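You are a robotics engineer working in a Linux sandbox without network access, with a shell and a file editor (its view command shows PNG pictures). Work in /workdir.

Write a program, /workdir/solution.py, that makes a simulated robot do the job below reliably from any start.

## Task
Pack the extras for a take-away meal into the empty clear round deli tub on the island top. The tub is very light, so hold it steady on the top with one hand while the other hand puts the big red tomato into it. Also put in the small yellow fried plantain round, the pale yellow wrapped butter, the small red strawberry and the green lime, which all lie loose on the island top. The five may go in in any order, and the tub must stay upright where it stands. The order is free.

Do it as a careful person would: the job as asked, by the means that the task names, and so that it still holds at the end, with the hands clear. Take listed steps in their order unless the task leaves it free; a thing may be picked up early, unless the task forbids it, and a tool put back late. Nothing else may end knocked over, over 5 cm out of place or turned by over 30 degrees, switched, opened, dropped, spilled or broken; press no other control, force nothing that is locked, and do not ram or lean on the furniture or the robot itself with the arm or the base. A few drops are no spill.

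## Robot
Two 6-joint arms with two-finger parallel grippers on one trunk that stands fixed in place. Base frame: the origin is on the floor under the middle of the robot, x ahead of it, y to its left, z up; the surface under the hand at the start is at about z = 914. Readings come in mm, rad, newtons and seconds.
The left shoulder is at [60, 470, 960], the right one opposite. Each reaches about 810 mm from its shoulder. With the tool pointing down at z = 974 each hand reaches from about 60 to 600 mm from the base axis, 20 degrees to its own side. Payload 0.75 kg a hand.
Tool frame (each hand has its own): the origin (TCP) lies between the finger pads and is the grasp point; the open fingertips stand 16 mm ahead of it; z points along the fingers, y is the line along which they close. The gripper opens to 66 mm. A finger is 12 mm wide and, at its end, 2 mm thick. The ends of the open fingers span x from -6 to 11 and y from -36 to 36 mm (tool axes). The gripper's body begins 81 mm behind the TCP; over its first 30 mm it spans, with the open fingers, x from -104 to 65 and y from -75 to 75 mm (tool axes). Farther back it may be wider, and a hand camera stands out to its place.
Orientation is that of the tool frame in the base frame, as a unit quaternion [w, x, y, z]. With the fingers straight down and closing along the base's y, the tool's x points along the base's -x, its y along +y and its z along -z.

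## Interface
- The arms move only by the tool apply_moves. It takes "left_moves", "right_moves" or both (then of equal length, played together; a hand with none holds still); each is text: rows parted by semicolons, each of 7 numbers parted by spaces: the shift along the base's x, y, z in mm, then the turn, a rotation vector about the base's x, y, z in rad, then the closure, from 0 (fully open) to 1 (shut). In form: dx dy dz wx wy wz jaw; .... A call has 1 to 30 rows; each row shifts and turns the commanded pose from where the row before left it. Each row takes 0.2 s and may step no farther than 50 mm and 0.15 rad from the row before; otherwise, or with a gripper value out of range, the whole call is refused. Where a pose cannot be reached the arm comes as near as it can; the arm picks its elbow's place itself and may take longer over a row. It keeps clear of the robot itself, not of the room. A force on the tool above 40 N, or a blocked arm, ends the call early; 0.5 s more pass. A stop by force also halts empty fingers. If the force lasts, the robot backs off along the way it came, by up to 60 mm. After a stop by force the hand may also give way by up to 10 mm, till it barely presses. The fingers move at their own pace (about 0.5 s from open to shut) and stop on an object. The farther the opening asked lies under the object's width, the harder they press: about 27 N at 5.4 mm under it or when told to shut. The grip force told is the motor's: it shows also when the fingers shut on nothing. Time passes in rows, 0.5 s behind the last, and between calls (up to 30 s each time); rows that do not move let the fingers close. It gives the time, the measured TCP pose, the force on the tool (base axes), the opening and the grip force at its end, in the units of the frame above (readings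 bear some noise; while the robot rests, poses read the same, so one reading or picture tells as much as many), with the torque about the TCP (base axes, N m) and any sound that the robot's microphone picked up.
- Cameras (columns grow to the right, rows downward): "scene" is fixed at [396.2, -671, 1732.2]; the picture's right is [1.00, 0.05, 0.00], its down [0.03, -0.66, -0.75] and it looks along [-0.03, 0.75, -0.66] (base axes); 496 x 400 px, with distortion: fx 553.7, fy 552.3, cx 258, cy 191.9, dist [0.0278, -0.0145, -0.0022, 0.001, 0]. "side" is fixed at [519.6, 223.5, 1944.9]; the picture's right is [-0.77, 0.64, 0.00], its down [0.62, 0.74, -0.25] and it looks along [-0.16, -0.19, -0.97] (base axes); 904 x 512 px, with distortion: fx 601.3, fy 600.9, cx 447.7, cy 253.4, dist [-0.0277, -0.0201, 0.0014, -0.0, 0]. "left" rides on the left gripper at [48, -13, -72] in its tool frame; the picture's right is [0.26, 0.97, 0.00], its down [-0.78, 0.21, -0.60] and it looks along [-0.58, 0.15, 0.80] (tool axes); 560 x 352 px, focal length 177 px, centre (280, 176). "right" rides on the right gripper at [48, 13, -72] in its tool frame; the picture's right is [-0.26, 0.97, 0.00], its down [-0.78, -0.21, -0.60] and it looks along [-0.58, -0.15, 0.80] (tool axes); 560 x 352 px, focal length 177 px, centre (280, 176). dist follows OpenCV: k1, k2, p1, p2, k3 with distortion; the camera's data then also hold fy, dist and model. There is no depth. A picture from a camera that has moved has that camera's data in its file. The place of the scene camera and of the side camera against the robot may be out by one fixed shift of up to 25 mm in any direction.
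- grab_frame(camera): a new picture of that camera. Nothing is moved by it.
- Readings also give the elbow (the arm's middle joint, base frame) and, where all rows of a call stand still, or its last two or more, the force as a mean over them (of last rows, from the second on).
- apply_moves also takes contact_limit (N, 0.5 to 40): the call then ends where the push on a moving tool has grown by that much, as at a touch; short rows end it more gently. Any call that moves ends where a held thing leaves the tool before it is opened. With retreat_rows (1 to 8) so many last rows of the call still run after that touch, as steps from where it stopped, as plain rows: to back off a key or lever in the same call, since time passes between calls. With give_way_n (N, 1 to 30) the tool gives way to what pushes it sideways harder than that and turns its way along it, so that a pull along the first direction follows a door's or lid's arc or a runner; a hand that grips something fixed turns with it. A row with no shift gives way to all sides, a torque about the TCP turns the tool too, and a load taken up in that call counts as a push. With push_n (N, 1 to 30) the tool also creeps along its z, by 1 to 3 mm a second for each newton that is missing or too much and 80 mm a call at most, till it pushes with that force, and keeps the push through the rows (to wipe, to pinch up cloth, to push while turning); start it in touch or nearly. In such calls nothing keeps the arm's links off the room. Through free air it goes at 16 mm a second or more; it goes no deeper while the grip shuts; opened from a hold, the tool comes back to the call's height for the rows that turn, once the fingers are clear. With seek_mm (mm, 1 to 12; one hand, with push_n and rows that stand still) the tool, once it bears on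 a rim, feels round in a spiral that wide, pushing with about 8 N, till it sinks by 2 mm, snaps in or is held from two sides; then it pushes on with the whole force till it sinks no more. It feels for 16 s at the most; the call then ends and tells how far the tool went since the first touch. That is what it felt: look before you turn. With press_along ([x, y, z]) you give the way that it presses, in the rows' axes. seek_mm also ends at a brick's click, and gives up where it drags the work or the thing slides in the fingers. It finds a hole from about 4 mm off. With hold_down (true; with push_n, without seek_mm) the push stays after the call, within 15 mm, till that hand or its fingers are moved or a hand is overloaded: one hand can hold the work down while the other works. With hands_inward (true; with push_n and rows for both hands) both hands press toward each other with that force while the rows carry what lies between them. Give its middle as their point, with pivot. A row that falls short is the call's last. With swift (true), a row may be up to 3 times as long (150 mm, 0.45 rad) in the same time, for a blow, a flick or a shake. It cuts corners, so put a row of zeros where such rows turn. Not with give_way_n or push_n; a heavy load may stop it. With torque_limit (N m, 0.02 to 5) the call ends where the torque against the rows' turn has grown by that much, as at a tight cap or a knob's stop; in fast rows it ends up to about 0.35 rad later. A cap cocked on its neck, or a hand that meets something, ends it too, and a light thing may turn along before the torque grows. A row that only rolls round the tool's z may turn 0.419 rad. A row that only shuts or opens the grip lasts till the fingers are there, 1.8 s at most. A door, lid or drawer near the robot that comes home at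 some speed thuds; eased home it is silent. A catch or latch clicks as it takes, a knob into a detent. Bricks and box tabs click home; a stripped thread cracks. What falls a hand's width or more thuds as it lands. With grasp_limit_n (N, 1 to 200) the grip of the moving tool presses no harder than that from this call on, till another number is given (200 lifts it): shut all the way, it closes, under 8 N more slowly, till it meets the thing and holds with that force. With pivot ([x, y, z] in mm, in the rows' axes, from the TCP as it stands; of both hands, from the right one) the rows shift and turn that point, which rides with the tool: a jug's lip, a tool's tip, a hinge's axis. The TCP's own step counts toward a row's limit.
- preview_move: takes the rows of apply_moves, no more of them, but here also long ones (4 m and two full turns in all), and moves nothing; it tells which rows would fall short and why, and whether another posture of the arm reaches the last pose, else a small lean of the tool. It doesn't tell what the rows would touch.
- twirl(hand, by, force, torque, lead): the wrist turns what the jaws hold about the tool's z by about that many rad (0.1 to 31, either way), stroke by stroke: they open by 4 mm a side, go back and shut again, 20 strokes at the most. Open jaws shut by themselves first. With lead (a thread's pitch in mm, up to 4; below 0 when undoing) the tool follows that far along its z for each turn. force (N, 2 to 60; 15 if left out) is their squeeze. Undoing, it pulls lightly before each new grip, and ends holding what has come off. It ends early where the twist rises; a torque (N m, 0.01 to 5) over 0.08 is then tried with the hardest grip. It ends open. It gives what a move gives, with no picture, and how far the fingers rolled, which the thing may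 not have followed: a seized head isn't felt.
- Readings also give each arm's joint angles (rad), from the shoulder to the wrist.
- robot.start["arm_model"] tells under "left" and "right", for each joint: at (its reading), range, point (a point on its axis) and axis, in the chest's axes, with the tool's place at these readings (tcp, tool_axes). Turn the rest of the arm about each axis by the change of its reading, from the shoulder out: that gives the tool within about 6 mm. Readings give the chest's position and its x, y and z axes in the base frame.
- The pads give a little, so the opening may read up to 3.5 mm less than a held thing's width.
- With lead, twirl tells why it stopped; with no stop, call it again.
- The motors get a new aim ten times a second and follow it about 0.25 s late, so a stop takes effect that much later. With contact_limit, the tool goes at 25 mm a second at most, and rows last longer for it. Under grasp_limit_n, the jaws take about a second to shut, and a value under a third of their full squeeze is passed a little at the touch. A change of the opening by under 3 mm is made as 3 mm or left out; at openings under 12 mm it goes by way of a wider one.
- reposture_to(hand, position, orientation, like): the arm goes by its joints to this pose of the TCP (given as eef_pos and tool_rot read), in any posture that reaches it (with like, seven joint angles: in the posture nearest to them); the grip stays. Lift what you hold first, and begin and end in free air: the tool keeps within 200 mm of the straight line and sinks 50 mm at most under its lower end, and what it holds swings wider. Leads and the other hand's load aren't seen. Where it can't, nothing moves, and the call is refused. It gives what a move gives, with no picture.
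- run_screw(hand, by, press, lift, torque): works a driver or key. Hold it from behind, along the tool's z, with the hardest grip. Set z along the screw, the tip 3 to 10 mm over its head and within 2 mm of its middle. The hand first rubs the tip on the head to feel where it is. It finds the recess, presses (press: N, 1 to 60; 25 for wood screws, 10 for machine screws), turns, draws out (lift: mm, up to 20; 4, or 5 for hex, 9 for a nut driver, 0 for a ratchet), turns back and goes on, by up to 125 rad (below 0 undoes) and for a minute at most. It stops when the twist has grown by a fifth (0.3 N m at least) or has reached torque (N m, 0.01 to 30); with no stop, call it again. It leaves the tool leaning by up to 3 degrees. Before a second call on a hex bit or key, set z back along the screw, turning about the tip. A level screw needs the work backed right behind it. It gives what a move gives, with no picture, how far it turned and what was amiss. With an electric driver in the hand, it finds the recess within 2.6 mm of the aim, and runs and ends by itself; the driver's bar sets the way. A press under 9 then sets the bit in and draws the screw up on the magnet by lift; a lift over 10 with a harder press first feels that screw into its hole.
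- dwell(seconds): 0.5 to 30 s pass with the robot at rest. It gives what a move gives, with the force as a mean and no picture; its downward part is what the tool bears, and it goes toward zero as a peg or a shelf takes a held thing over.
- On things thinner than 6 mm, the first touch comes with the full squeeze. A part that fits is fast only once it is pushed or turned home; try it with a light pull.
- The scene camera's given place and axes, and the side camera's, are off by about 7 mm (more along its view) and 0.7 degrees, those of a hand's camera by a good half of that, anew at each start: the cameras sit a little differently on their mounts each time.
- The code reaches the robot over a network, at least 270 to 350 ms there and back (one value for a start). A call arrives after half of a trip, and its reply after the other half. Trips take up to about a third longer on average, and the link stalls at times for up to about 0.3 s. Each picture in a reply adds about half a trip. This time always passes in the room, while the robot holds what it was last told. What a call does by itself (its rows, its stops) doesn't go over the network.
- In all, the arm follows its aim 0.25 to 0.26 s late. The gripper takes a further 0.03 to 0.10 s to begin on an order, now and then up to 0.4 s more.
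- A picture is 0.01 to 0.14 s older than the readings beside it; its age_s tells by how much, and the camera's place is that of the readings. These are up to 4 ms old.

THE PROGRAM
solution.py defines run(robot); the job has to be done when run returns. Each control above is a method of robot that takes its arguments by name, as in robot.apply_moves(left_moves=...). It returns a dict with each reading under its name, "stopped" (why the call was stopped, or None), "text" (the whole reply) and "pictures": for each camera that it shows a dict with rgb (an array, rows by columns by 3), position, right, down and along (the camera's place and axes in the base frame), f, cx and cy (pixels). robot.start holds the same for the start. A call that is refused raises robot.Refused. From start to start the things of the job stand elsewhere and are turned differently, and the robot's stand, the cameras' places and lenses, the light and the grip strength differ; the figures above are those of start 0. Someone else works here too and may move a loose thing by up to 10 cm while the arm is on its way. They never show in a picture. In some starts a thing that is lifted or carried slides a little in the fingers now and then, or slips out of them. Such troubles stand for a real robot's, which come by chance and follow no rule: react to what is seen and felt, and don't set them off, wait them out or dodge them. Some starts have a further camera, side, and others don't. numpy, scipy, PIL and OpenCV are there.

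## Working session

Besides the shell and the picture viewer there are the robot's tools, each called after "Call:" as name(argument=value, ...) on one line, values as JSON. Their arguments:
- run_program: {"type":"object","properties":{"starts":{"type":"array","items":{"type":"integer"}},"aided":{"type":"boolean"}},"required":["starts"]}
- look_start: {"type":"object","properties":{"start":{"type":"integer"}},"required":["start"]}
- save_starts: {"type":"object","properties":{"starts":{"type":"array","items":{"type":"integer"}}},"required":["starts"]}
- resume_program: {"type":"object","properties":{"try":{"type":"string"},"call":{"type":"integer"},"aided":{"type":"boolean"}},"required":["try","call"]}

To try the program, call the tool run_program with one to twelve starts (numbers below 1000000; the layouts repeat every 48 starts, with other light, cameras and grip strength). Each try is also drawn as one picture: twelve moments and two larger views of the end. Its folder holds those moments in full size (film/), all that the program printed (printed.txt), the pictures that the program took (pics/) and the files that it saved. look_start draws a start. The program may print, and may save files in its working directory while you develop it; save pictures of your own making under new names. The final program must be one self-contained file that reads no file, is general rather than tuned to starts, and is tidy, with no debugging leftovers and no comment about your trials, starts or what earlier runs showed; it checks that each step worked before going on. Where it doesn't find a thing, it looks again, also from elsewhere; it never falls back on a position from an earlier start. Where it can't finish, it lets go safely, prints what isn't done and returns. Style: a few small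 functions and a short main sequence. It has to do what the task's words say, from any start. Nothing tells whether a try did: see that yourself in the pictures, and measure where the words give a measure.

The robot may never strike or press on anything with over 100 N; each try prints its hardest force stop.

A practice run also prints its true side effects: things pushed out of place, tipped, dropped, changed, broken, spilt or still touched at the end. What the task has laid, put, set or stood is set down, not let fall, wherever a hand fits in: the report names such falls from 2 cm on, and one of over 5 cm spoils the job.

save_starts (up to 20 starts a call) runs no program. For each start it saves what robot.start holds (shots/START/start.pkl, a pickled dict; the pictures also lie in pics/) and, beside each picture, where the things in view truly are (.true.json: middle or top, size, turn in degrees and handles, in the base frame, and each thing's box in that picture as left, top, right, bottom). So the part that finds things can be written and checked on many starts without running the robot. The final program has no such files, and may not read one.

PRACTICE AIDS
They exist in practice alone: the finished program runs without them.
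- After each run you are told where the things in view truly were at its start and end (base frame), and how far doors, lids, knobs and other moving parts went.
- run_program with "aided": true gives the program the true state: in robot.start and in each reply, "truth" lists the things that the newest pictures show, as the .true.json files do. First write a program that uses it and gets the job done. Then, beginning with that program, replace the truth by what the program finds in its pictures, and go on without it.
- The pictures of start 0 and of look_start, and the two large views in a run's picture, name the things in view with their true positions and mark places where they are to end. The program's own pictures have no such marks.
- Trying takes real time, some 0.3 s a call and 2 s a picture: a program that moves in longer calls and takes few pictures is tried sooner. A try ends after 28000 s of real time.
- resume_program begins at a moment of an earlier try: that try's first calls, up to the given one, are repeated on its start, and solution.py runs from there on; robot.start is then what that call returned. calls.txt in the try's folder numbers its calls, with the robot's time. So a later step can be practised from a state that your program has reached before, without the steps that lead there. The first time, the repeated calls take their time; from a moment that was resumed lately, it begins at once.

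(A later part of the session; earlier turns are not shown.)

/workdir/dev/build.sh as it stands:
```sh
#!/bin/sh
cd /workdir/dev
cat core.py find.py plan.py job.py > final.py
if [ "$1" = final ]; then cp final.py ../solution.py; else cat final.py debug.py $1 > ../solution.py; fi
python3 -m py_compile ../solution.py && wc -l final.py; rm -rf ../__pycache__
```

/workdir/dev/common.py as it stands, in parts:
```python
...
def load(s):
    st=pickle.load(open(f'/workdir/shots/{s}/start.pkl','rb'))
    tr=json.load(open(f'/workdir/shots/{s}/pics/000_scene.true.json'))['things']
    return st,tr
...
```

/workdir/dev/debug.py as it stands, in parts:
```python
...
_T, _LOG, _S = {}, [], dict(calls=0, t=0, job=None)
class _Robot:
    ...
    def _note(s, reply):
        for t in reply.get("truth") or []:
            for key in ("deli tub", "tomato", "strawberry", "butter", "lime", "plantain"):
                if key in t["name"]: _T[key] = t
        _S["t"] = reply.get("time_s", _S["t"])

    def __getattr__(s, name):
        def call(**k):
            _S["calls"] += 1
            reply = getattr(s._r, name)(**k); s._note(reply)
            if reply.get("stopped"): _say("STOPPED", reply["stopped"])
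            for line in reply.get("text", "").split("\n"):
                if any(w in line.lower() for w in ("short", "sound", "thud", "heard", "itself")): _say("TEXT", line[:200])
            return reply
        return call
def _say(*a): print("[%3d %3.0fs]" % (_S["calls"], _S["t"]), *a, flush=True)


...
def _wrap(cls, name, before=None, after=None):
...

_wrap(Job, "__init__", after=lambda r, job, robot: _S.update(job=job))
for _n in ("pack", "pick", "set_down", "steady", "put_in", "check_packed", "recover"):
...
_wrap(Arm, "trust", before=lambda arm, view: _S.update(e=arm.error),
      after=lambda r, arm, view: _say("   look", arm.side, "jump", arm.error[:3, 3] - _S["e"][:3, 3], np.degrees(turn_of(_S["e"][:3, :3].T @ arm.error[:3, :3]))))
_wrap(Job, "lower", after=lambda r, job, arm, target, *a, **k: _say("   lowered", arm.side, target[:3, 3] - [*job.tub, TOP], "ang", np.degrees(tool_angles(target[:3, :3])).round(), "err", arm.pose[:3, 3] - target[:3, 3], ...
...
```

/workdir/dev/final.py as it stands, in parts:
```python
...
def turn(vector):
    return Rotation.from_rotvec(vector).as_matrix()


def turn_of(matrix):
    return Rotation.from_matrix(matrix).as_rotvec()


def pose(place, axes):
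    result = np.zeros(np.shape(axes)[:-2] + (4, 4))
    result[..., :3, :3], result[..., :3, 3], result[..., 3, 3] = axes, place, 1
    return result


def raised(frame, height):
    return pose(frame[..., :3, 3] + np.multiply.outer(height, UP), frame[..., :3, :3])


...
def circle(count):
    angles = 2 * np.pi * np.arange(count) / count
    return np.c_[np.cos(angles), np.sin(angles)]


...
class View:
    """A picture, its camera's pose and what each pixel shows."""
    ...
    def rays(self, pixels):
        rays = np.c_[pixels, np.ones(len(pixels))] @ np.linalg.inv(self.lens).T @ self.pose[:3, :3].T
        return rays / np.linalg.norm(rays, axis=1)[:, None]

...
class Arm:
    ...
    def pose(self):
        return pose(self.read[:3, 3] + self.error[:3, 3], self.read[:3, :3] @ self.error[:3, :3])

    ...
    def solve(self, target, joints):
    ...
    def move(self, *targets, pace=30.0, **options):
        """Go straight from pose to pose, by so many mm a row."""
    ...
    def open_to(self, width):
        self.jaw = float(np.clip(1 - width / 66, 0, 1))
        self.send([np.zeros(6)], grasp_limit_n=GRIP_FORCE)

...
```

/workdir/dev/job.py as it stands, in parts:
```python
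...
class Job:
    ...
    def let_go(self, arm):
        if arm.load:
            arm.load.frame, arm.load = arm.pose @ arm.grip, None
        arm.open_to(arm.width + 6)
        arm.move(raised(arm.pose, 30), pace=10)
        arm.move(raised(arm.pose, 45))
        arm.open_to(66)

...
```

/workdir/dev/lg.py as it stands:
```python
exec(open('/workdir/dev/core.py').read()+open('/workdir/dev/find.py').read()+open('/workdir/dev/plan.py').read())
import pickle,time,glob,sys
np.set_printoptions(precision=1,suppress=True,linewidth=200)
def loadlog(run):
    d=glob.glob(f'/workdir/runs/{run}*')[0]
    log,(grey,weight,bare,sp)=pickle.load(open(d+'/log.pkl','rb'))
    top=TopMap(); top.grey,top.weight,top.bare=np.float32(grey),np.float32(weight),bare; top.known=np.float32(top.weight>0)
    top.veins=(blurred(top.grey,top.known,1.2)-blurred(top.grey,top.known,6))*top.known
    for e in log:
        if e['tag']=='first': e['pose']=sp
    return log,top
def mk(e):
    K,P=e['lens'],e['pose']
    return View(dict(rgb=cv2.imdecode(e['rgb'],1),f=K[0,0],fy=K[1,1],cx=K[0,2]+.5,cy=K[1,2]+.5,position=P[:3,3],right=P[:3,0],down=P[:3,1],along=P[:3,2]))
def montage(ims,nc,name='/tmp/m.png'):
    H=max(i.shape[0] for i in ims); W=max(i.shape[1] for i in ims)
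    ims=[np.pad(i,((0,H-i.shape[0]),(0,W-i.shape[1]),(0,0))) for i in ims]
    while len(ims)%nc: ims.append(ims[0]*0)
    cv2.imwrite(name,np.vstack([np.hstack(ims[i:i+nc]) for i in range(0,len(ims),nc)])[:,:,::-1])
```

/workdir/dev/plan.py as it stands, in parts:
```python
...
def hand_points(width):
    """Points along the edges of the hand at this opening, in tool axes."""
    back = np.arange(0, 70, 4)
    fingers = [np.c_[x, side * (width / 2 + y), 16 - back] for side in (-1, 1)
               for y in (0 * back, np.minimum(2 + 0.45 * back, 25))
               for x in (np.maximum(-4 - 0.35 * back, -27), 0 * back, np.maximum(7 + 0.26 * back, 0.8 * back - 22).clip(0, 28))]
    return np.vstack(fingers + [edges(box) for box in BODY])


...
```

View /tmp/a.png

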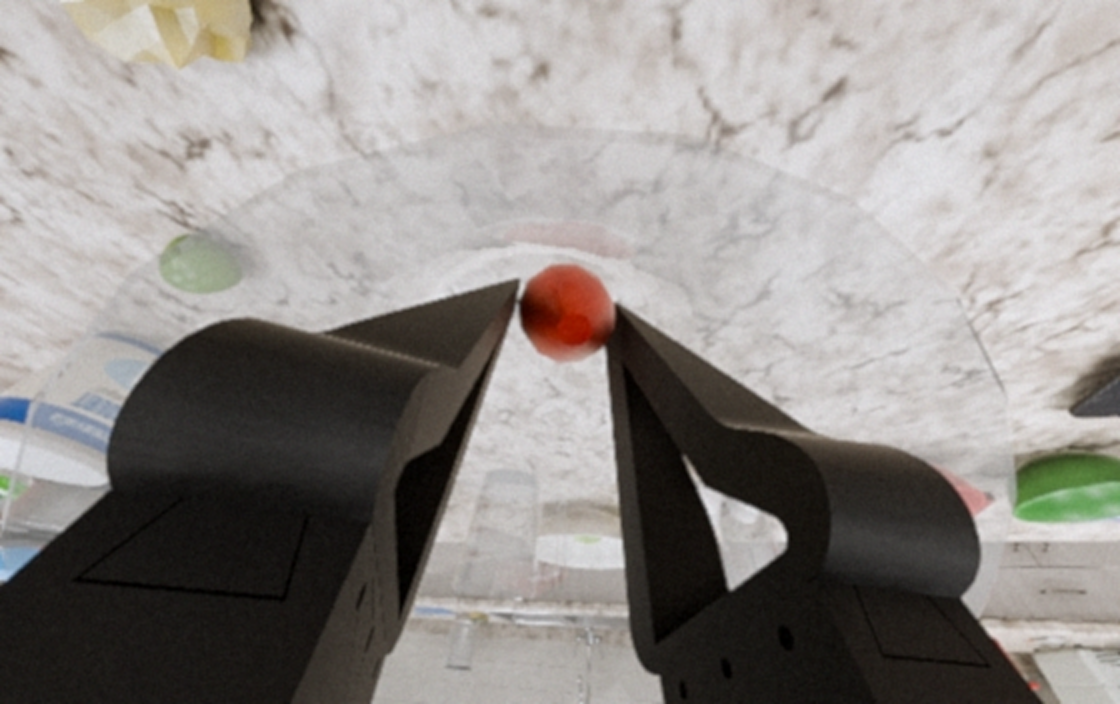

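View /tmp/b.png

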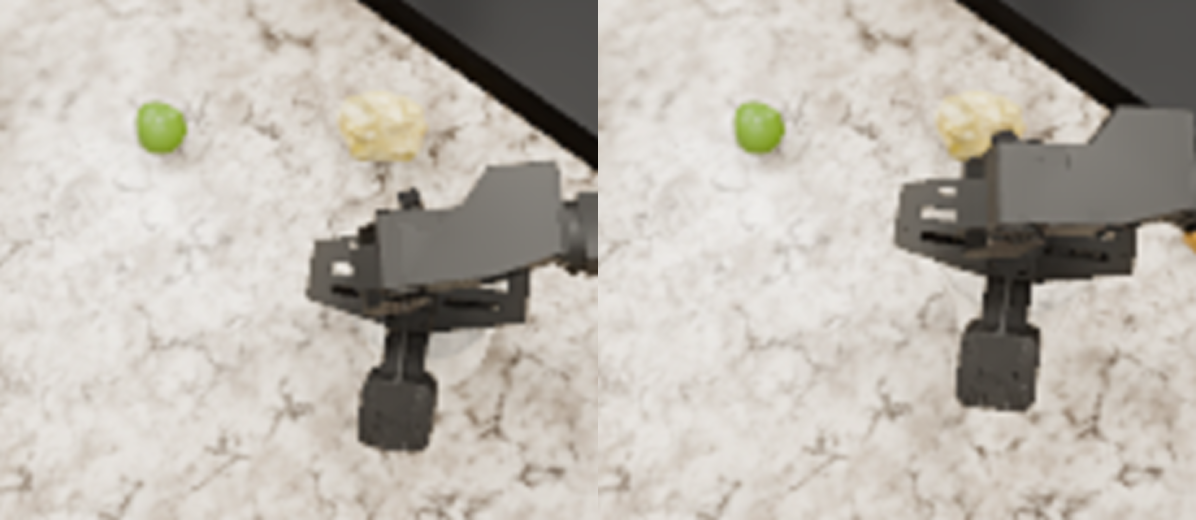

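View /tmp/c.png

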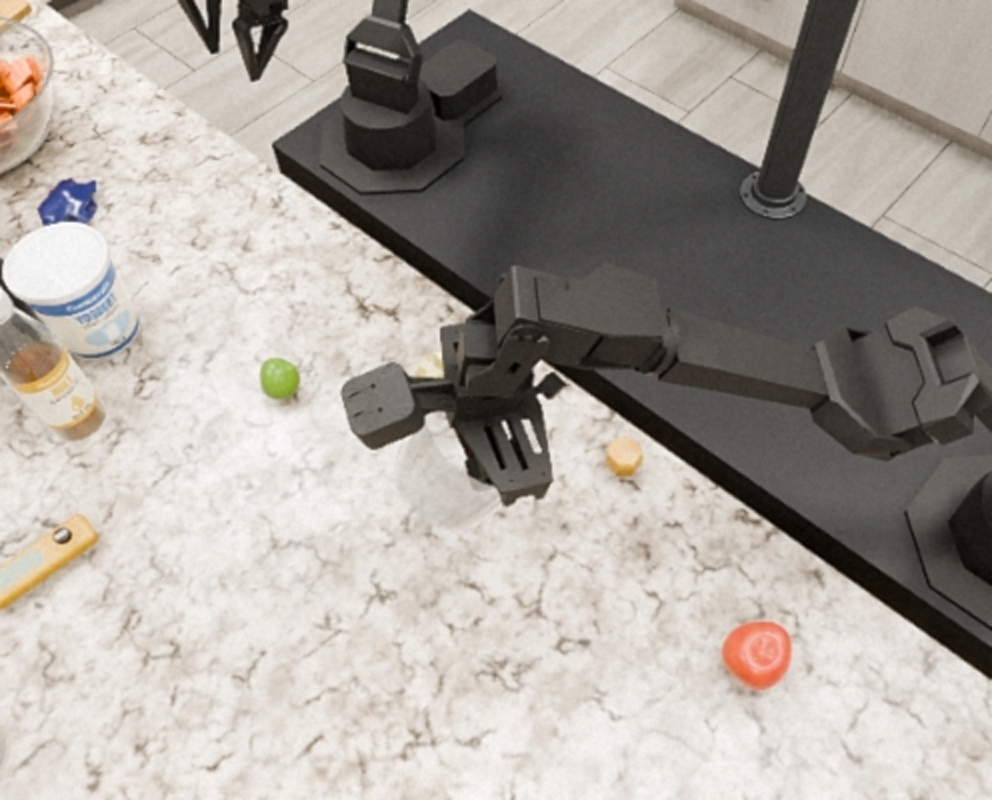

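```bash
cd /workdir/dev; cat > q2.py <<'EOF'
exec(open('lg.py').read())
log,top=loadlog('011')
for i,e in enumerate(log): print(i,e['tag'],e['call'],e['hands'] and [(h[1],h[2]) for h in e['hands']])
e=log[-2]; print(e['truth']['deli tub']); P=e['hands'][0][0]; print(P, e['hands'][0][4])
print('tub centre in tool',(np.linalg.inv(P)@np.r_[e['truth']['deli tub']['centre'],1]))
ims=[]
for k in (2,len(log)-2):
    im=cv2.imdecode(log[k]['rgb'],1).astype(np.float32)
    im=np.uint8(255*np.clip(im/140,0,1)**0.7)
    ims.append(cv2.resize(im[100:],None,fx=2.5,fy=2.5,interpolation=cv2.INTER_CUBIC))
montage(ims,1)
EOF
python3 q2.py
```

```text
0 first 0 [(66.0, None), (66.0, None)]
1 left 2 [(66.0, None), (66.0, None)]
2 left 4 [(66.0, None), (66.0, None)]
3 left 6 [(66.0, None), (66.0, None)]
4 right 9 [(66.0, None), (66.0, None)]
5 right 11 [(66.0, None), (66.0, None)]
6 right 13 [(66.0, None), (66.0, None)]
7 right 17 [(66.0, None), (66.0, None)]
8 scene 18 [(66.0, None), (66.0, None)]
9 right 24 [(66.0, None), (25.1, 'strawberry')]
10 left 33 [(66.0, None), (66.0, None)]
11 scene 34 [(66.0, None), (66.0, None)]
12 left 40 [(25.1, 'strawberry'), (66.0, None)]
13 scene 41 [(25.1, 'strawberry'), (66.0, None)]
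14 left 49 [(27.3, None), (66.0, None)]
15 scene 50 [(27.3, None), (66.0, None)]
{'name': 'empty deli tub', 'centre': [461.0, 80.0, 1108.0], 'size': [112.0, 112.0, 78.0], 'yaw': -23.0, 'tilt': 31, 'foot_top_z': [1042.0, 1173.0]}
[[  -0.9    0.5    0.2  452. ]
 [   0.5    0.9   -0.1   82.6]
 [  -0.2   -0.    -1.  1080.4]
 [   0.     0.     0.     1. ]] [[  0.3  -0.8  -0.6  51.6]
 [  1.    0.2   0.2 -14.1]
 [  0.   -0.6   0.8 -73.4]
 [  0.    0.    0.    1. ]]
tub centre in tool [-15.4   1.3 -24.7   1. ]
```

View /tmp/m.png

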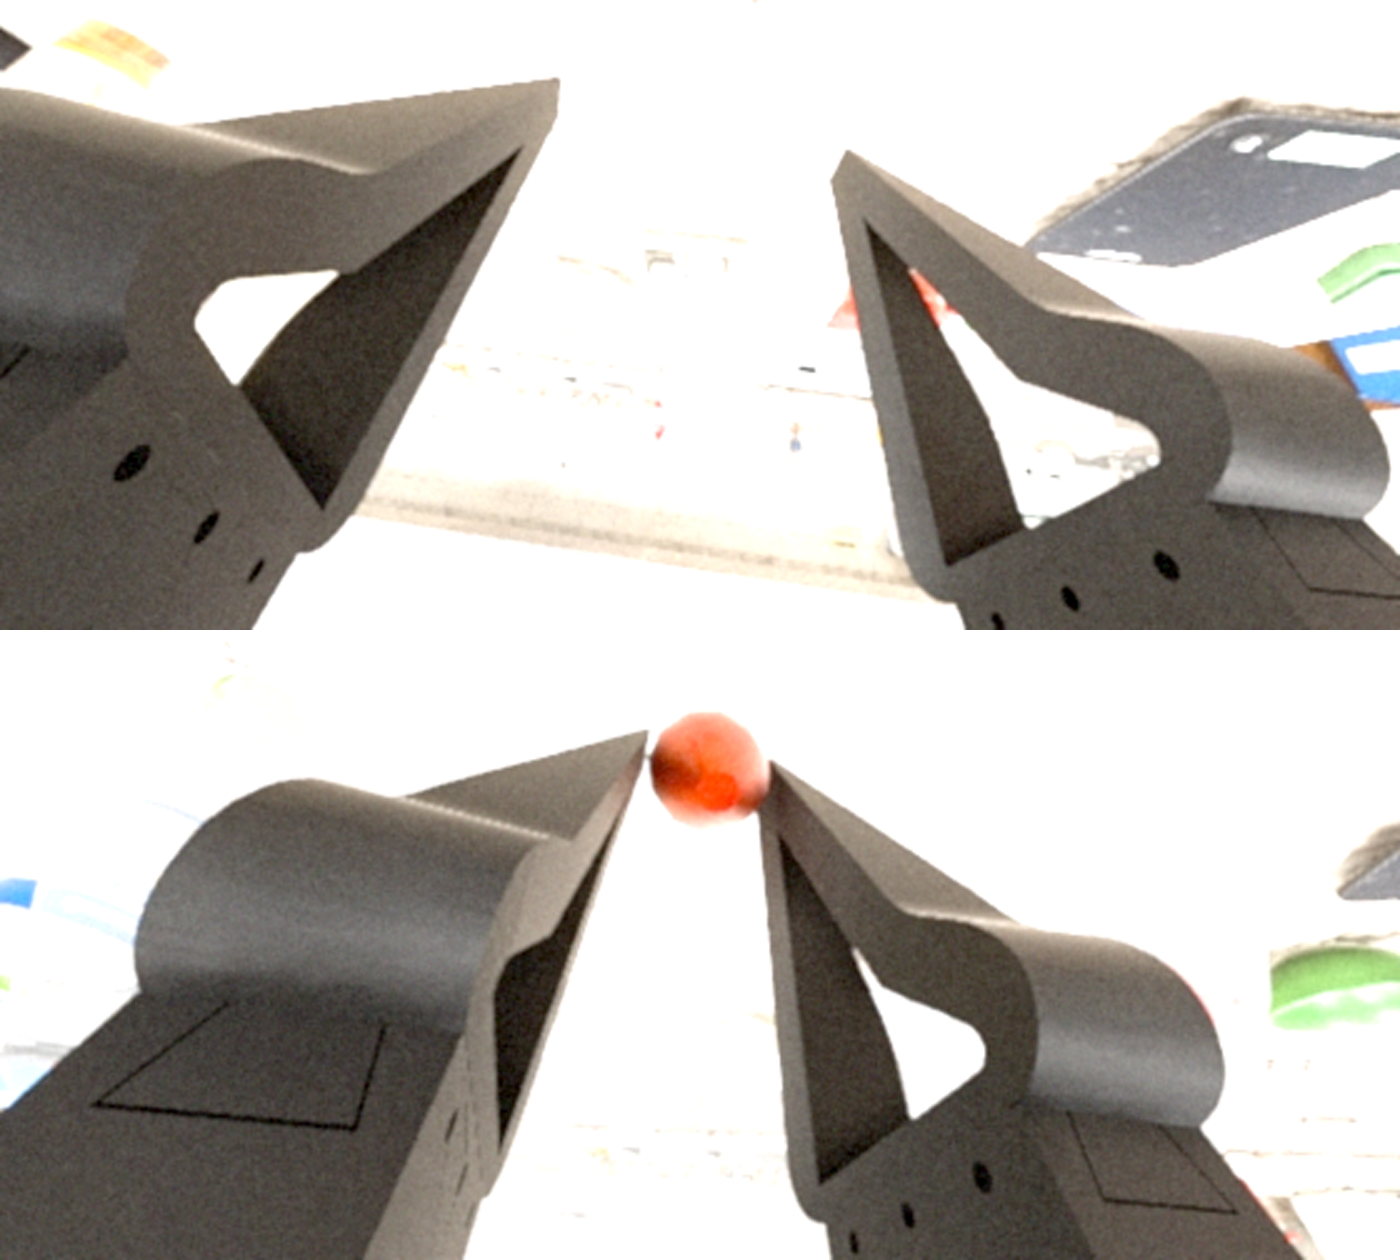

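```bash
cd /workdir/dev; cat > q3.py <<'EOF'
exec(open('lg.py').read())
log,top=loadlog('011')
e=log[-2]; M=e['hands'][0][4]; v=mk(e); v.pose=M
def tri(obs):
    A=np.zeros((3,3));b=np.zeros(3);L=[]
    for (u,w),side,width in obs:
        r=v.rays(np.array([[(u+.5)/2.5-.5,(w+.5)/2.5-.5+100]]))[0]; o=M[:3,3].copy()
        r=r*[1,side,1]; o=o*[1,side,1]-[0,width/2,0]
        Q=np.eye(3)-np.outer(r,r); A+=Q; b+=Q@o; L.append((Q,o))
    p=np.linalg.solve(A,b); return p,[round(float(np.linalg.norm(Q@(p-o))),1) for Q,o in L]
F=dict(A=[((848,152),1,66),((772,132),1,27.3),((557,79),-1,66),((646,101),-1,27.3)],
 B=[((1030,303),1,66),((905,283),1,27.3),((570,210),-1,27.3),((368,174),-1,66)],
 Cin=[((1210,500),1,66),((1028,473),1,27.3),((462,402),-1,27.3),((125,358),-1,66)],
 Cout=[((1362,518),1,66),((1200,496),1,27.3),((140,363),-1,27.3)],
 D=[((955,600),1,66),((822,590),1,27.3),((485,565),-1,27.3),((300,550),-1,66)],
 h1=[((1166,565),1,66),((982,547),1,27.3),((132,464),-1,66),((452,495),-1,27.3)],
 h2=[((1071,598),1,66),((908,585),1,27.3),((206,528),-1,66)],
 h3=[((997,621),1,66),((854,613),1,27.3),((256,570),-1,66)],
 rect=[((1312,589),1,66),((1105,568),1,27.3),((357,498),-1,27.3)],
 rectout=[((1238,582),1,27.3),((97,474),-1,27.3)],
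 ktop=[((1388,465),1,66),((1224,435),1,27.3),((137,310),-1,27.3)],
 kin=[((1230,430),1,66),((1037,410),1,27.3),((127,300),-1,66)],
 sil=[((1140,320),1,66),((1018,292),1,27.3),((405,167),-1,27.3),((195,125),-1,66)])
for k,o in F.items(): print(k,*tri(o))
EOF
python3 q3.py; ls /workdir/runs/00[4-7]*/pics | head -120 | tr '\n' ' '
```

```text
A [ 7.6  1.  16. ] [0.4, 0.1, 0.3, 0.2]
B [ 18.3   6.7 -36.5] [0.6, 0.7, 0.5, 0.5]
Cin [ 19.5   8.4 -58.2] [0.3, 0.2, 0.1, 0.1]
Cout [ 19.1  27.2 -58.1] [0.1, 0.1, 0.0]
D [-18.3   7.8 -58.2] [0.1, 0.3, 0.0, 0.2]
h1 [ 12.    8.3 -61.2] [0.1, 0.2, 0.2, 0.1]
h2 [ -0.1   8.2 -61.3] [0.1, 0.3, 0.2]
h3 [-12.6   8.4 -61.2] [0.1, 0.2, 0.2]
rect [ 19.3  11.5 -64.1] [0.2, 0.1, 0.1]
rectout [ 19.   24.1 -64. ] [0.1, 0.1]
ktop [ 24.5  25.8 -56.3] [0.5, 0.9, 1.4]
kin [ 25.1   6.6 -56.3] [1.0, 0.3, 1.3]
sil [ 19.1  23.4 -35.5] [0.5, 0.0, 0.3, 0.3]
/workdir/runs/004_start0/pics: 000_left.json 000_left.png 000_right.json 000_right.png 000_scene.json 000_scene.png 000_side.json 000_side.png 002_left.json 002_left.png  /workdir/runs/005_start0/pics: 000_left.json 000_left.png 000_right.json 000_right.png 000_scene.json 000_scene.png 000_side.json 000_side.png 002_left.json 002_left.png 006_left.json 006_left.png 010_left.json 010_left.png 013_left.json 013_left.png 015_left.json 015_left.png 016_scene.json 016_scene.png 017_side.json 017_side.png 019_left.json 019_left.png 022_left.json 022_left.png 048_left.json 048_left.png 049_scene.json 049_scene.png 051_left.json 051_left.png 052_scene.json 052_scene.png 053_side.json 053_side.png  /workdir/runs/006_start8/pics: 000_left.json 000_left.png 000_right.json 000_right.png 000_scene.json 000_scene.png 000_side.json 000_side.png  /workdir/runs/007_start15/pics: 000_left.json 000_left.png 000_right.json 000_right.png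 000_scene.json 000_scene.png 000_side.json 000_side.png 002_left.json 002_left.png 004_left.json 004_left.png 007_left.json 007_left.png 010_right.json 010_right.png 012_right.json 012_right.png 015_right.json 015_right.png 017_left.json 017_left.png 020_left.json 020_left.png 023_left.json 023_left.png 025_left.json 025_left.png 028_left.json 028_left.png 033_scene.json 033_scene.png 035_scene.json 035_scene.png 040_right.json 040_right.png 043_right.json 043_right.png 045_right.json 045_right.png 048_right.json 048_right.png 050_right.json 050_right.png 053_right.json 053_right.png 055_right.json 055_right.png 058_right.json 058_right.png 
```

```bash
cd /workdir/dev; cat > q4.py <<'EOF'
exec(open('lg.py').read())
log,top=loadlog('011')
e=log[-2]; M=e['hands'][0][4]; v=mk(e); v.pose=M
px=(np.array([[10,510],[35,400],[215,235],[290,177],[380,150],[480,126],[690,140],[850,200],[960,290],[1005,395]])+.5)/2-.5
rays=v.rays(px); c0=np.array([-15.4,1.3,-24.7])
def mis(p,R=55.5):
    ax=turn([p[0],p[1],0])@[0,0,-1.]; c=c0+p[2:5]+39*ax
    t=((c-M[:3,3])@ax)/(rays@ax); q=M[:3,3]+rays*t[:,None]
    return np.r_[np.linalg.norm(q-c,axis=1)-R,p[2:5]/2]
r=least_squares(mis,[0,-.3,0,0,0]); print(r.x*[57,57,1,1,1],r.fun)
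p=r.x; T=turn([p[0],p[1],0]); c=c0+p[2:5]+39*T@[0,0,-1.]
print(c+54*np.c_[circle(16),np.zeros(16)]@T.T)
EOF
python3 q4.py; cd /workdir/runs/007_start15; python3 - <<'EOF'
import cv2,numpy as np,glob
fs=sorted(glob.glob('pics/0[1-9]*.png'))
ims=[]
for f in fs:
    i=cv2.imread(f); i=cv2.resize(i,(400,252)); cv2.putText(i,f[5:-4],(5,20),0,.6,(255,0,255),2); ims.append(i)
while len(ims)%4: ims.append(ims[0]*0)
cv2.imwrite('/tmp/m.png',np.vstack([np.hstack(ims[i:i+4]) for i in range(0,len(ims),4)]))
EOF
```

```text
[  0.5 -20.6   1.2   0.   -0.2] [-0.3  0.5 -0.6  0.3  0.   0.2 -0.2 -0.1  0.4 -0.2  0.6  0.  -0.1]
[[ 50.2   1.6 -42.2]
 [ 46.3  22.2 -43.5]
 [ 35.3  39.8 -47.5]
 [ 18.9  51.5 -53.6]
 [ -0.4  55.7 -60.9]
 [-19.7  51.6 -68.2]
 [-36.1  39.9 -74.5]
 [-47.   22.4 -78.8]
 [-50.8   1.7 -80.5]
 [-47.  -18.9 -79.2]
 [-36.  -36.5 -75.2]
 [-19.6 -48.2 -69.1]
 [ -0.2 -52.3 -61.8]
 [ 19.1 -48.3 -54.5]
 [ 35.4 -36.6 -48.2]
 [ 46.3 -19.1 -43.9]]
```

View /tmp/m.png

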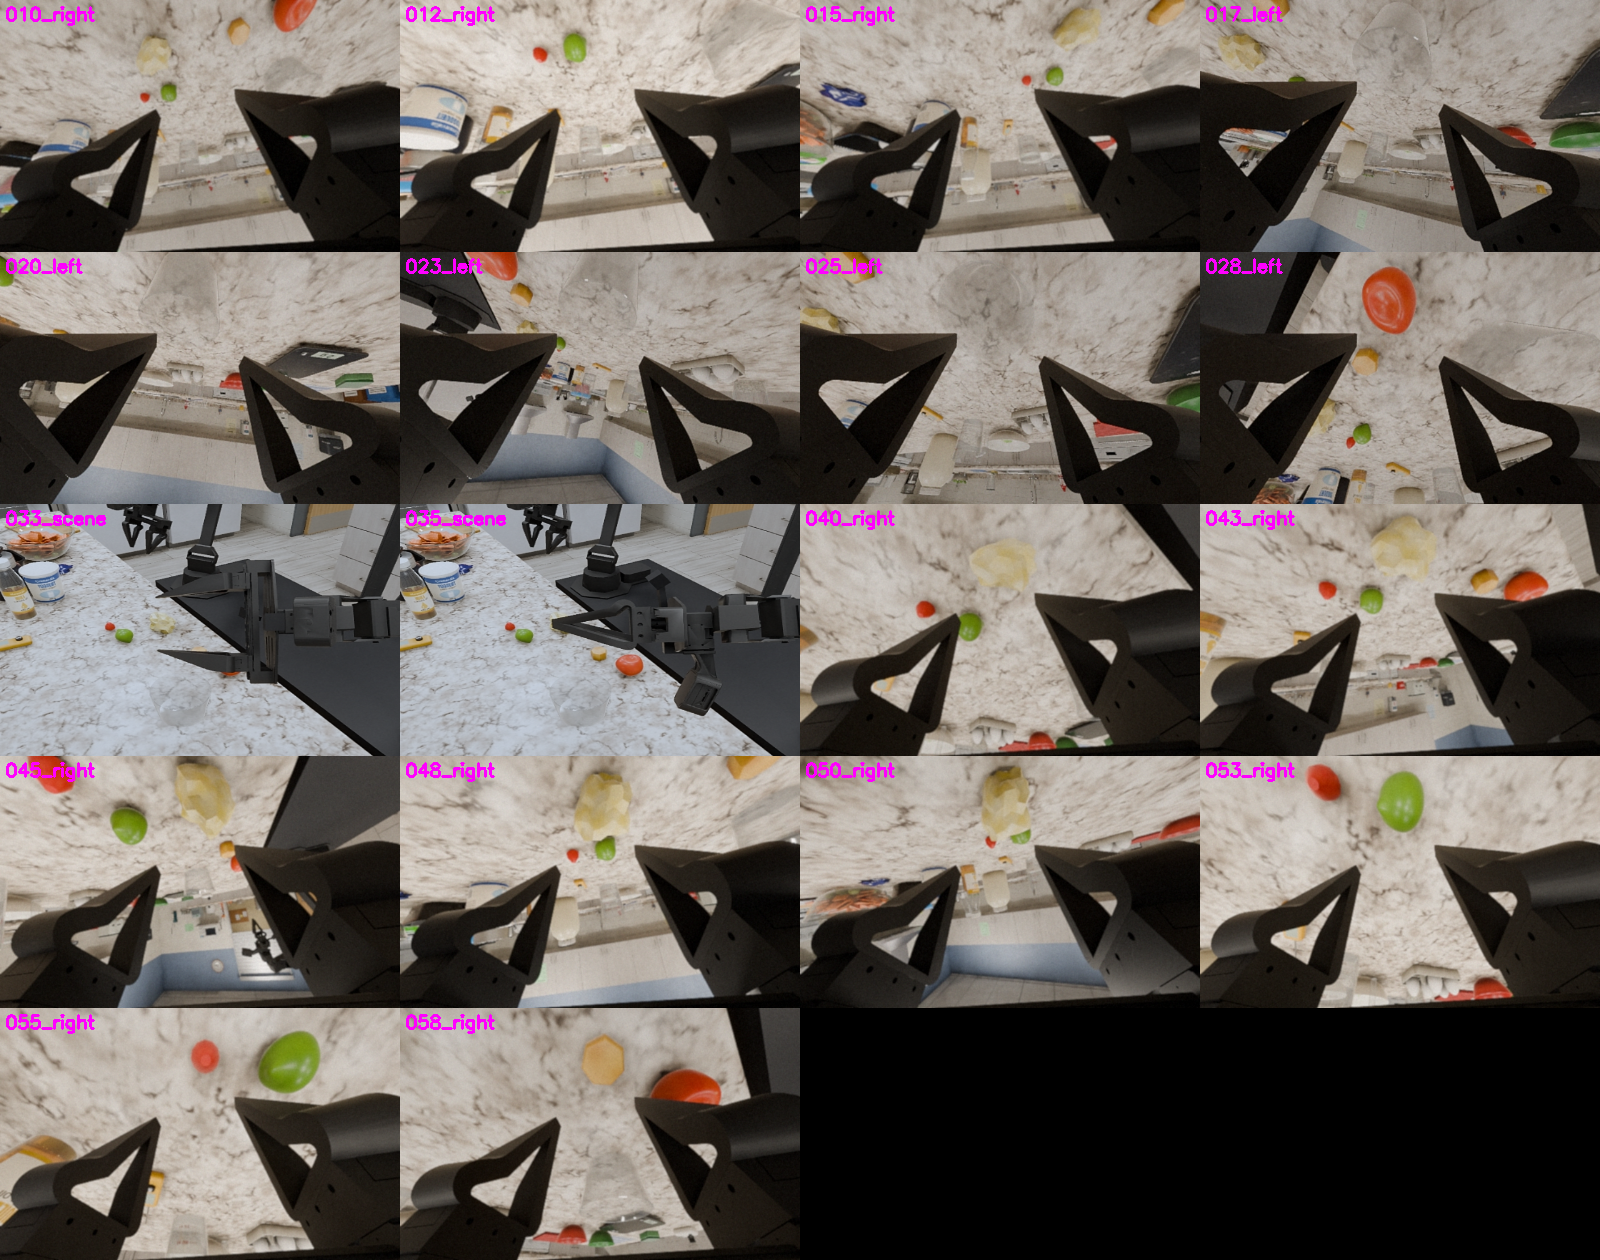

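```bash
cd /workdir/dev; cat >> q3.py <<'EOF'
def plane(u,w,side,width,x=19.1):
    r=v.rays(np.array([[(u+.5)/2.5-.5,(w+.5)/2.5-.5+100]]))[0]; o=M[:3,3].copy()
    p=o+r*(x-o[0])/r[0]; return p*[1,side,1]-[0,width/2,0]
print(plane(0,478,-1,27.3),plane(70,420,-1,27.3),plane(1290,600,1,27.3),plane(1399,560,1,66))
EOF
python3 q3.py | tail -1
```

```text
[ 19.1  27.6 -64.4] [ 19.1  27.5 -61.6] [ 19.1  28.  -64.9] [ 19.1  26.4 -61.4]
```

```bash
cd /workdir/runs/007_start15; ls; python3 - <<'EOF'
import cv2,numpy as np
ims=[cv2.imread(f'pics/03{k}_scene.png').astype(np.float32) for k in (3,5)]
ims=[cv2.resize(np.uint8(255*np.clip(i/200,0,1)**.7)[60:340,170:420],None,fx=3.2,fy=3.2,interpolation=cv2.INTER_CUBIC) for i in ims]
cv2.imwrite('/tmp/m.png',np.hstack(ims))
EOF
cat printed.txt | tail -30 | cut -c1-250
```

```text
calls.txt
film
film.png
log.pkl
pics
printed.txt
solution.py
skip empty deli tub 0 1.0
left go [ 462.3  138.9 1080.7] err [ 0.1 -0.7 -2.8] [ 0.4  0.2 -0. ] None [-19.5, 17.5, -13.9]
  look empty deli tub 617 [-2.  -0.7 -3.7] [1.2 1.4 2.3] 0.5s
left go [ 338.8   46.8 1014.9] err [-0.9 -1.6  4.5] [-0.4 -0.1  0.3] None [11.4, -16.4, 8.2]
  look tomato 528 [ 0.2  1.2 -3.2] [1.4 1.5 2.6] 0.5s
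skip tomato 0 0.9
left go [ 330.  330. 1100.] err [-0.7  1.4 -2.5] [ 0.8  0.3 -0.1] None [11.0, -7.8, 7.7]
[ 499.5  270.9 1302.9]
left go [ 400.  330. 1230.] err [ 0.1 -0.   1.4] [-0.6  0.2 -0.1] None [-4.4, 4.8, -10.0]
left go [ 524.9  255.  1302.9] err [ 1.2 -2.5  1.1] [ 0.8 -0.3 -0. ] None [-13.9, 2.6, -7.0]
left go [ 524.9  255.  1302.9] err [1.  0.9 0.6] [-0.3  1.2  0. ] None [-6.1, 0.0, -2.5]
left go [ 300.  400. 1150.] err [-0.8  1.4 -1.7] [-0.6  0.  -0.4] None [10.2, -5.3, 9.6]
right go [ 387.3 -170.9 1016.3] err [ 0.3 -1.  -1.8] [0.5 0.1 0.1] None [2.0, 0.5, 5.6]
  look wrapped butter 584 [-1.7  0.5 -2.6] [-0.9 -0.2  2.5] 0.5s
right go [ 356.  -201.7 1030.9] err [-0.2 -0.5  0.5] [-0.6  0.4 -0. ] None [10.8, 10.6, 4.3]
  look wrapped butter 361 [-1.  -0.7  0.1] [-0.8 -0.6  3. ] 0.4s
right go [ 367.  -211.8 1026.8] err [ 0.6 -0.9  0.8] [0.5 0.  0. ] None [1.8, 1.7, 6.9]
  look wrapped butter 291 [-0.1 -1.   0.1] [ 0.  -0.7  3. ] 0.3s
right go [ 325.1 -200.  1026.8] err [-0.9  2.1  0.8] [ 0.4 -0.2 -0.1] None [1.1, 0.7, 6.3]
  look wrapped butter 433 [-2.  -1.9 -2.5] [-0.6  0.5  2.7] 0.4s
skip wrapped butter 0 1.0
right go [ 297.1 -185.6 1024.6] err [-1.2  0.8 -1.5] [-0.1  0.5  0.3] None [0.4, 2.3, 5.9]
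  look wrapped butter 307 [-1.8 -2.6 -3.5] [-0.3  0.7  2.7] 0.4s
right go [ 492.3 -175.6  984.4] err [ 1.1 -1.7 -1. ] [-0.2 -0.2 -0.1] None [18.5, 13.4, 5.5]
  look lime 394 [-2.1 -0.2 -1.8] [-0.9 -0.4  2.5] 0.4s
right go [ 504.8 -250.8  978.4] err [ 0.8 -0.8 -3.6] [-0.4  0.3 -0.3] None [21.4, 11.7, 4.3]
  look hulled strawberry 280 [-1.9  0.5 -1.8] [-0.9 -0.4  2.4] 0.3s
skip hulled strawberry 0 0.9
right go [371.4  -4.7 982.6] err [-1.3  1.4 -3.8] [-0.3  0.3  0.4] None [17.6, 28.3, 6.8]
  look fried plantain round 344 [-2.7 -2.  -0.8] [-0.8 -0.5  2.6] 0.4s
```

View /tmp/m.png

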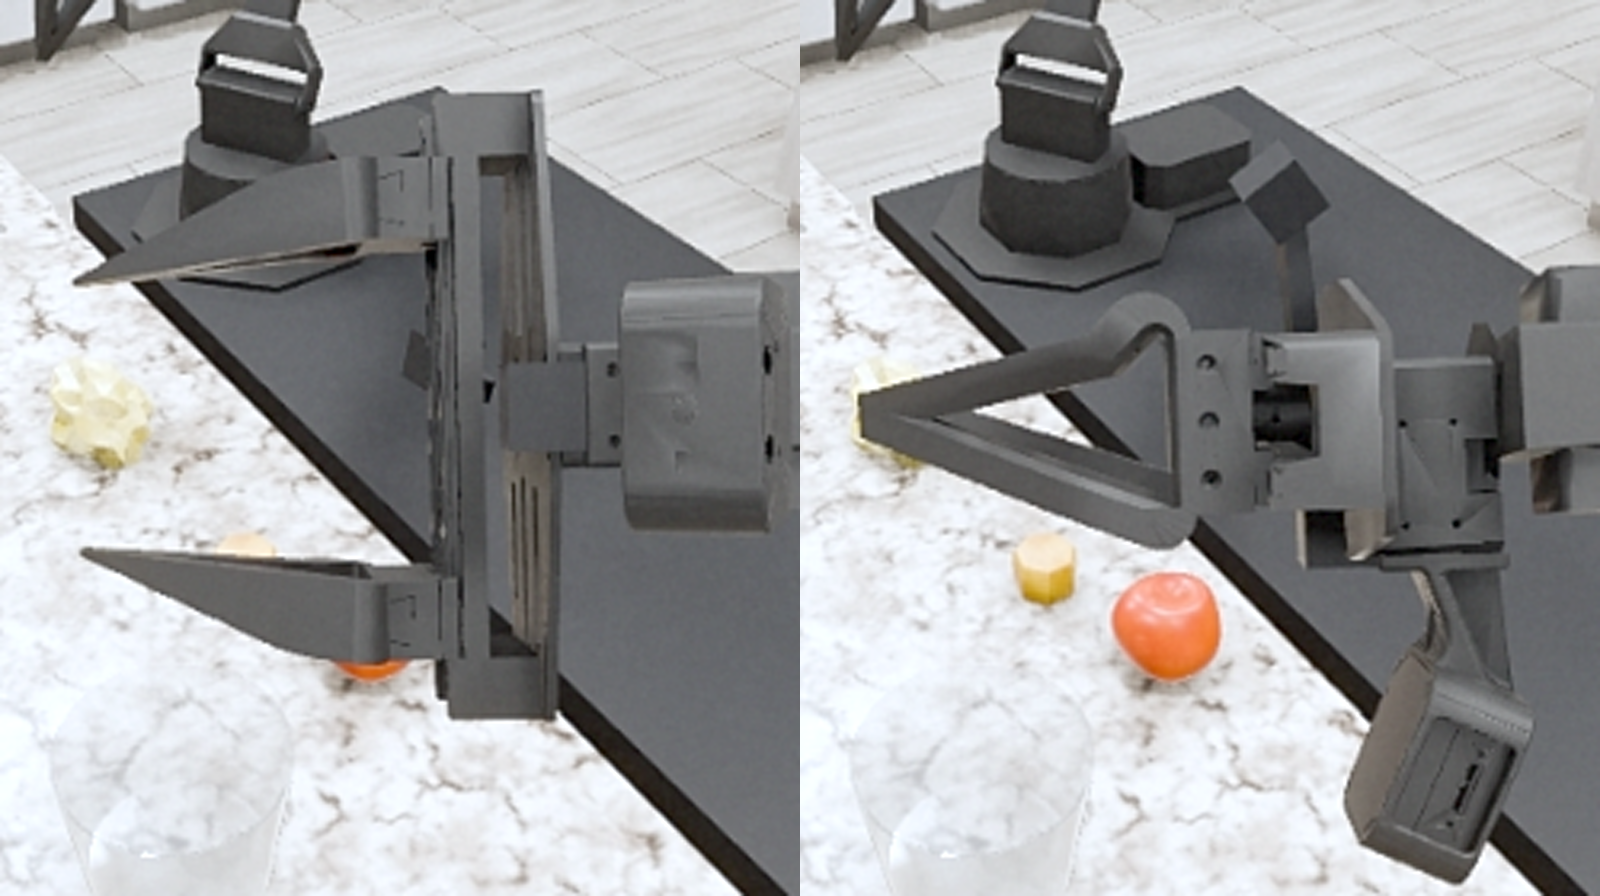

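```bash
cd /workdir/dev; python3 - <<'EOF'
s=open('plan.py').read()
s=s.replace('''    back = np.arange(0, 70, 4)
    fingers = [np.c_[x, side * (width / 2 + y), 16 - back] for side in (-1, 1)
               for y in (0 * back, np.minimum(2 + 0.45 * back, 25))
               for x in (np.maximum(-4 - 0.35 * back, -27), 0 * back, np.maximum(7 + 0.26 * back, 0.8 * back - 22).clip(0, 28))]
''','''    back = np.arange(0, 85, 4)
    fingers = [np.c_[x, side * (width / 2 + y), 16 - back] for side in (-1, 1) for y in (0 * back, 2 + 0.45 * back)
               for x in (np.maximum(-4 - 0.35 * back, -27), 0 * back, np.minimum(7 + 0.34 * back, 28))]
''')
open('plan.py','w').write(s)
s=open('job.py').read()
s=s.replace('''        if arm.load:
            arm.load.frame, arm.load = arm.pose @ arm.grip, None
        arm.open_to(arm.width + 6)
        arm.move(raised(arm.pose, 30), pace=10)
''','''        """Open a little, rise and open fully. Fingers that jam against the tub's wall first go higher."""
        width = min(arm.width + 6, 66)
        for _ in range(3):
            arm.open_to(width)
            if arm.width > width - 1.5:
                break
            arm.open_to(0)
            arm.move(raised(arm.pose, 8), pace=4)
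        if arm.load:
            arm.load.frame, arm.load = arm.pose @ arm.grip, None
        arm.move(raised(arm.pose, 30), pace=10)
''')
open('job.py','w').write(s)
s=open('debug.py').read()
s=s.replace('''            reply = getattr(s._r, name)(**k); s._note(reply)
''','''            reply = getattr(s._r, name)(**k); s._note(reply)
            if name == "grab_frame" and k["camera"] != "scene" and _S["job"]:
                arm = [a for a in _S["job"].arms if a.side == k["camera"]][0]
                _S["creep"] = np.array(reply["pictures"][arm.side]["position"]) - (arm.read @ _S.setdefault("m" + arm.side, _S["m0"][arm.side]))[:3, 3]
''')
s=s.replace('after=lambda r, job, robot: _S.update(job=job))','after=lambda r, job, robot: _S.update(job=job, m0={a.side: np.linalg.inv(a.read) @ View(robot.start["pictures"][a.side]).pose for a in job.arms}))')
s=s.replace('np.degrees(turn_of(_S["e"][:3, :3].T @ arm.error[:3, :3]))))','np.degrees(turn_of(_S["e"][:3, :3].T @ arm.error[:3, :3])), "creep", _S.get("creep")))')
s+='''
_wrap(Arm, "move", after=lambda r, arm, *t, **k: k.get("pace", 30) <= 20 and _say("     moved err", arm.pose[:3, 3] - t[-1][:3, 3], "slack", arm.slack))
'''
open('debug.py','w').write(s)
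EOF
./build.sh
```

```text
889 final.py
```

Call:
run_program(starts=[2], aided=true)

```text
start 2: the program ran to its end; ended at 290 s after 142 calls; force stops 0; side effects: none; picture: runs/012_start2/film.png
truly, at the start (base frame, mm): empty deli tub middle [444.0, 72.0, 953.0], turned 37.0 degrees; tomato middle [374.0, 337.0, 938.0], turned -173.0 degrees; fried plantain round middle [292.0, 125.0, 928.0], turned 158.0 degrees; wrapped butter middle [343.0, -70.0, 945.0], turned -46.0 degrees; hulled strawberry middle [544.0, -149.0, 927.0], turned 125.0 degrees; lime middle [465.0, -211.0, 933.0], turned 51.0 degrees; lid middle [633.0, -343.0, 1113.0], turned -170.0 degrees; lunch box drawer middle [423.0, 85.0, 768.0], slid to 0.0 (shut 0.0, open 298.0); lid middle [548.0, -425.0, 1032.0], turned 180.0 degrees
truly, at the end (base frame, mm): empty deli tub middle [447.0, 73.0, 953.0], turned 43.0 degrees; tomato middle [432.0, 69.0, 943.0], turned 91.0 degrees; fried plantain round middle [443.0, 40.0, 1000.0], turned 7.0 degrees; wrapped butter middle [471.0, 78.0, 987.0], turned 100.0 degrees; hulled strawberry middle [475.0, 69.0, 933.0], turned 98.0 degrees; lime middle [418.0, 75.0, 990.0], turned 21.0 degrees; lid middle [548.0, -425.0, 1032.0], turned 180.0 degrees; yogurt tub middle [548.0, -425.0, 974.0], turned 180.0 degrees; empty blue sachet middle [460.0, -615.0, 925.0], turned -150.0 degrees; lid middle [633.0, -343.0, 1113.0], turned -170.0 degrees; vacuum flask lid middle [633.0, -508.0, 1071.0], turned 155.0 degrees; oil bottle middle [633.0, -343.0, 1016.0], turned -170.0 degrees; kitchen scale tare button middle [594.0, 505.0, 933.0], slid to -0.0 (shut 0.0, open 2.0); folded salmon slice middle [467.0, -721.0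, 981.0], turned 85.0 degrees; folded salmon slice middle [411.0, -748.0, 979.0], turned 163.0 degrees; vacuum flask middle [635.0, -505.0, 989.0], turned 155.0 degrees
truly, parts that move: lunch box drawer slides from 0 (shut) to 298 (open) mm: 0 at the start, 0 to 0 on the way, 0 at the end; kitchen scale tare button slides from 0 (shut) to 2 (open) mm: -0 at the start, -0 to -0 on the way, -0 at the end; probe thermometer on button slides from 0 (shut) to 3 (open) mm: -0 at the start, -0 to -0 on the way, -0 at the end; cutlery top drawer slides from 0 (shut) to 298 (open) mm: 0 at the start, 0 to 0 on the way, 0 at the end
2] slack [-0.3 -1.   1.  -1.  -1.   1. ]
[115 235s]    lowered right [-31.8  -2.7 111.7] ang [ 34.  19. -10.] err [ 2.1 -1.   0.2] [-0.1 -0.  -0.4] F [17.2, 32.5, 7.3] load [-29.3  -1.9 107.8] true [-28.  -3. 107.]
[116 236s]    jaw right 48.0 -> 48.0 0.0
[117 238s]      moved err [-0.6 -1.1  5. ] slack [-0.3  1.  -1.   1.   1.  -1. ]
[119 241s] -- check_packed right lime
[121 244s]    look right jump [ 0.1 -1.  -1.7] [ 0.8  0.4 -0.5] creep [-0.3 -0.3 -0.2]
[122 244s]    tub moved 2.2 [-1. -1.] tilt 0 ['6.9/7.2', '3.6/3.9']
[122 244s] tub [446.  72.] err [-1. -1.] tilt 0 | stra IN[ 8. -2. 13.]true[28. -4. 19.] | toma IN[-7.  2. 44.]true[-15.  -4.  29.] | butt IN[15.  4. 70.]true[24.  5. 73.] | lime IN[-31.   3.  76.]true[-29.   2.  76.] | plan e[-2. -1.  1.]
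[122 244s] == pack plantain
[122 244s] -- pick right plantain
[124 250s]    look right jump [-1.7 -0.6 -1.9] [0.4 0.1 0.4] creep [-0.8  0.2 -1.1]
[125 250s]    follow plantain moved 0.6 agree 0.85 [-1.8 -1.1  0.2]
[126 253s]      moved err [-2.2  0.9  0.6] slack [-0.5  1.  -1.   1.   1.  -1. ]
[127 255s]      moved err [ 0.2  0.7 -0.9] slack [-1. -1.  1. -1. -1.  1.]
[127 255s]    lowered right [-157.1   50.4   23.1] ang [15. 17. 49.] err [ 0.2  0.7 -0.9] [-0.3  0.2  0. ] F [10.7, 30.6, 4.2]
[128 258s]    jaw right 0.0 -> 35.0 9.6
[129 259s]      moved err [ 0.6 -0.1  1.8] slack [-1.   1.  -1.   0.2  1.  -1. ]
[129 259s] -- put_in right
[131 266s]    look right jump [2.4 0.  1.6] [-1.7  0.1  0.3] creep [ 0.3 -0.7  0. ]
[132 266s]    tub moved 2.0 [-1.  1.] tilt 0 ['2.8/3.3', '2.4/3.6']
[133 270s]      moved err [ 1.9  0.8 -9.7] slack [-1. -1.  1.  1. -1. -1.]
[134 271s]      moved err [ 0.9 -1.1  1. ] slack [-1. -1.  1.  1. -1. -1.]
[134 271s]    lowered right [ -6.8 -35.7  94. ] ang [ 15.  26. -87.] err [ 0.9 -1.1  1. ] [ 0.2  0.3 -0.1] F [21.3, 28.0, 7.3] load [ -4.7 -34.1  90.9] true [ -5. -33.  89.]
[135 273s]    jaw right 41.0 -> 40.9 0.0
[136 274s]      moved err [-0.7 -0.3  3.7] slack [-1.   1.  -1.  -0.6  1.   1. ]
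[138 278s] -- check_packed right plantain
[140 283s]    look right jump [-0.7  0.8  0.4] [ 1.4 -0.3 -1. ] creep [ 0.3 -0.4 -0.2]
[141 283s]    tub moved 1.0 [0. 1.] tilt 0 ['3.7/4.6', '2.2/3.7']
[141 283s] tub [447.  74.] err [0. 1.] tilt 0 | stra IN[ 8. -2. 13.]true[28. -4. 19.] | toma IN[-4.  4. 57.]true[-15.  -4.  29.] | butt IN[11.  2. 72.]true[24.  5. 73.] | lime IN[-30.   2.  78.]true[-29.   2.  76.] | plan IN[ -4. -33.  86.]true[ -4. -33.  86.]
[142 289s] end; cpu 45 real 548
```

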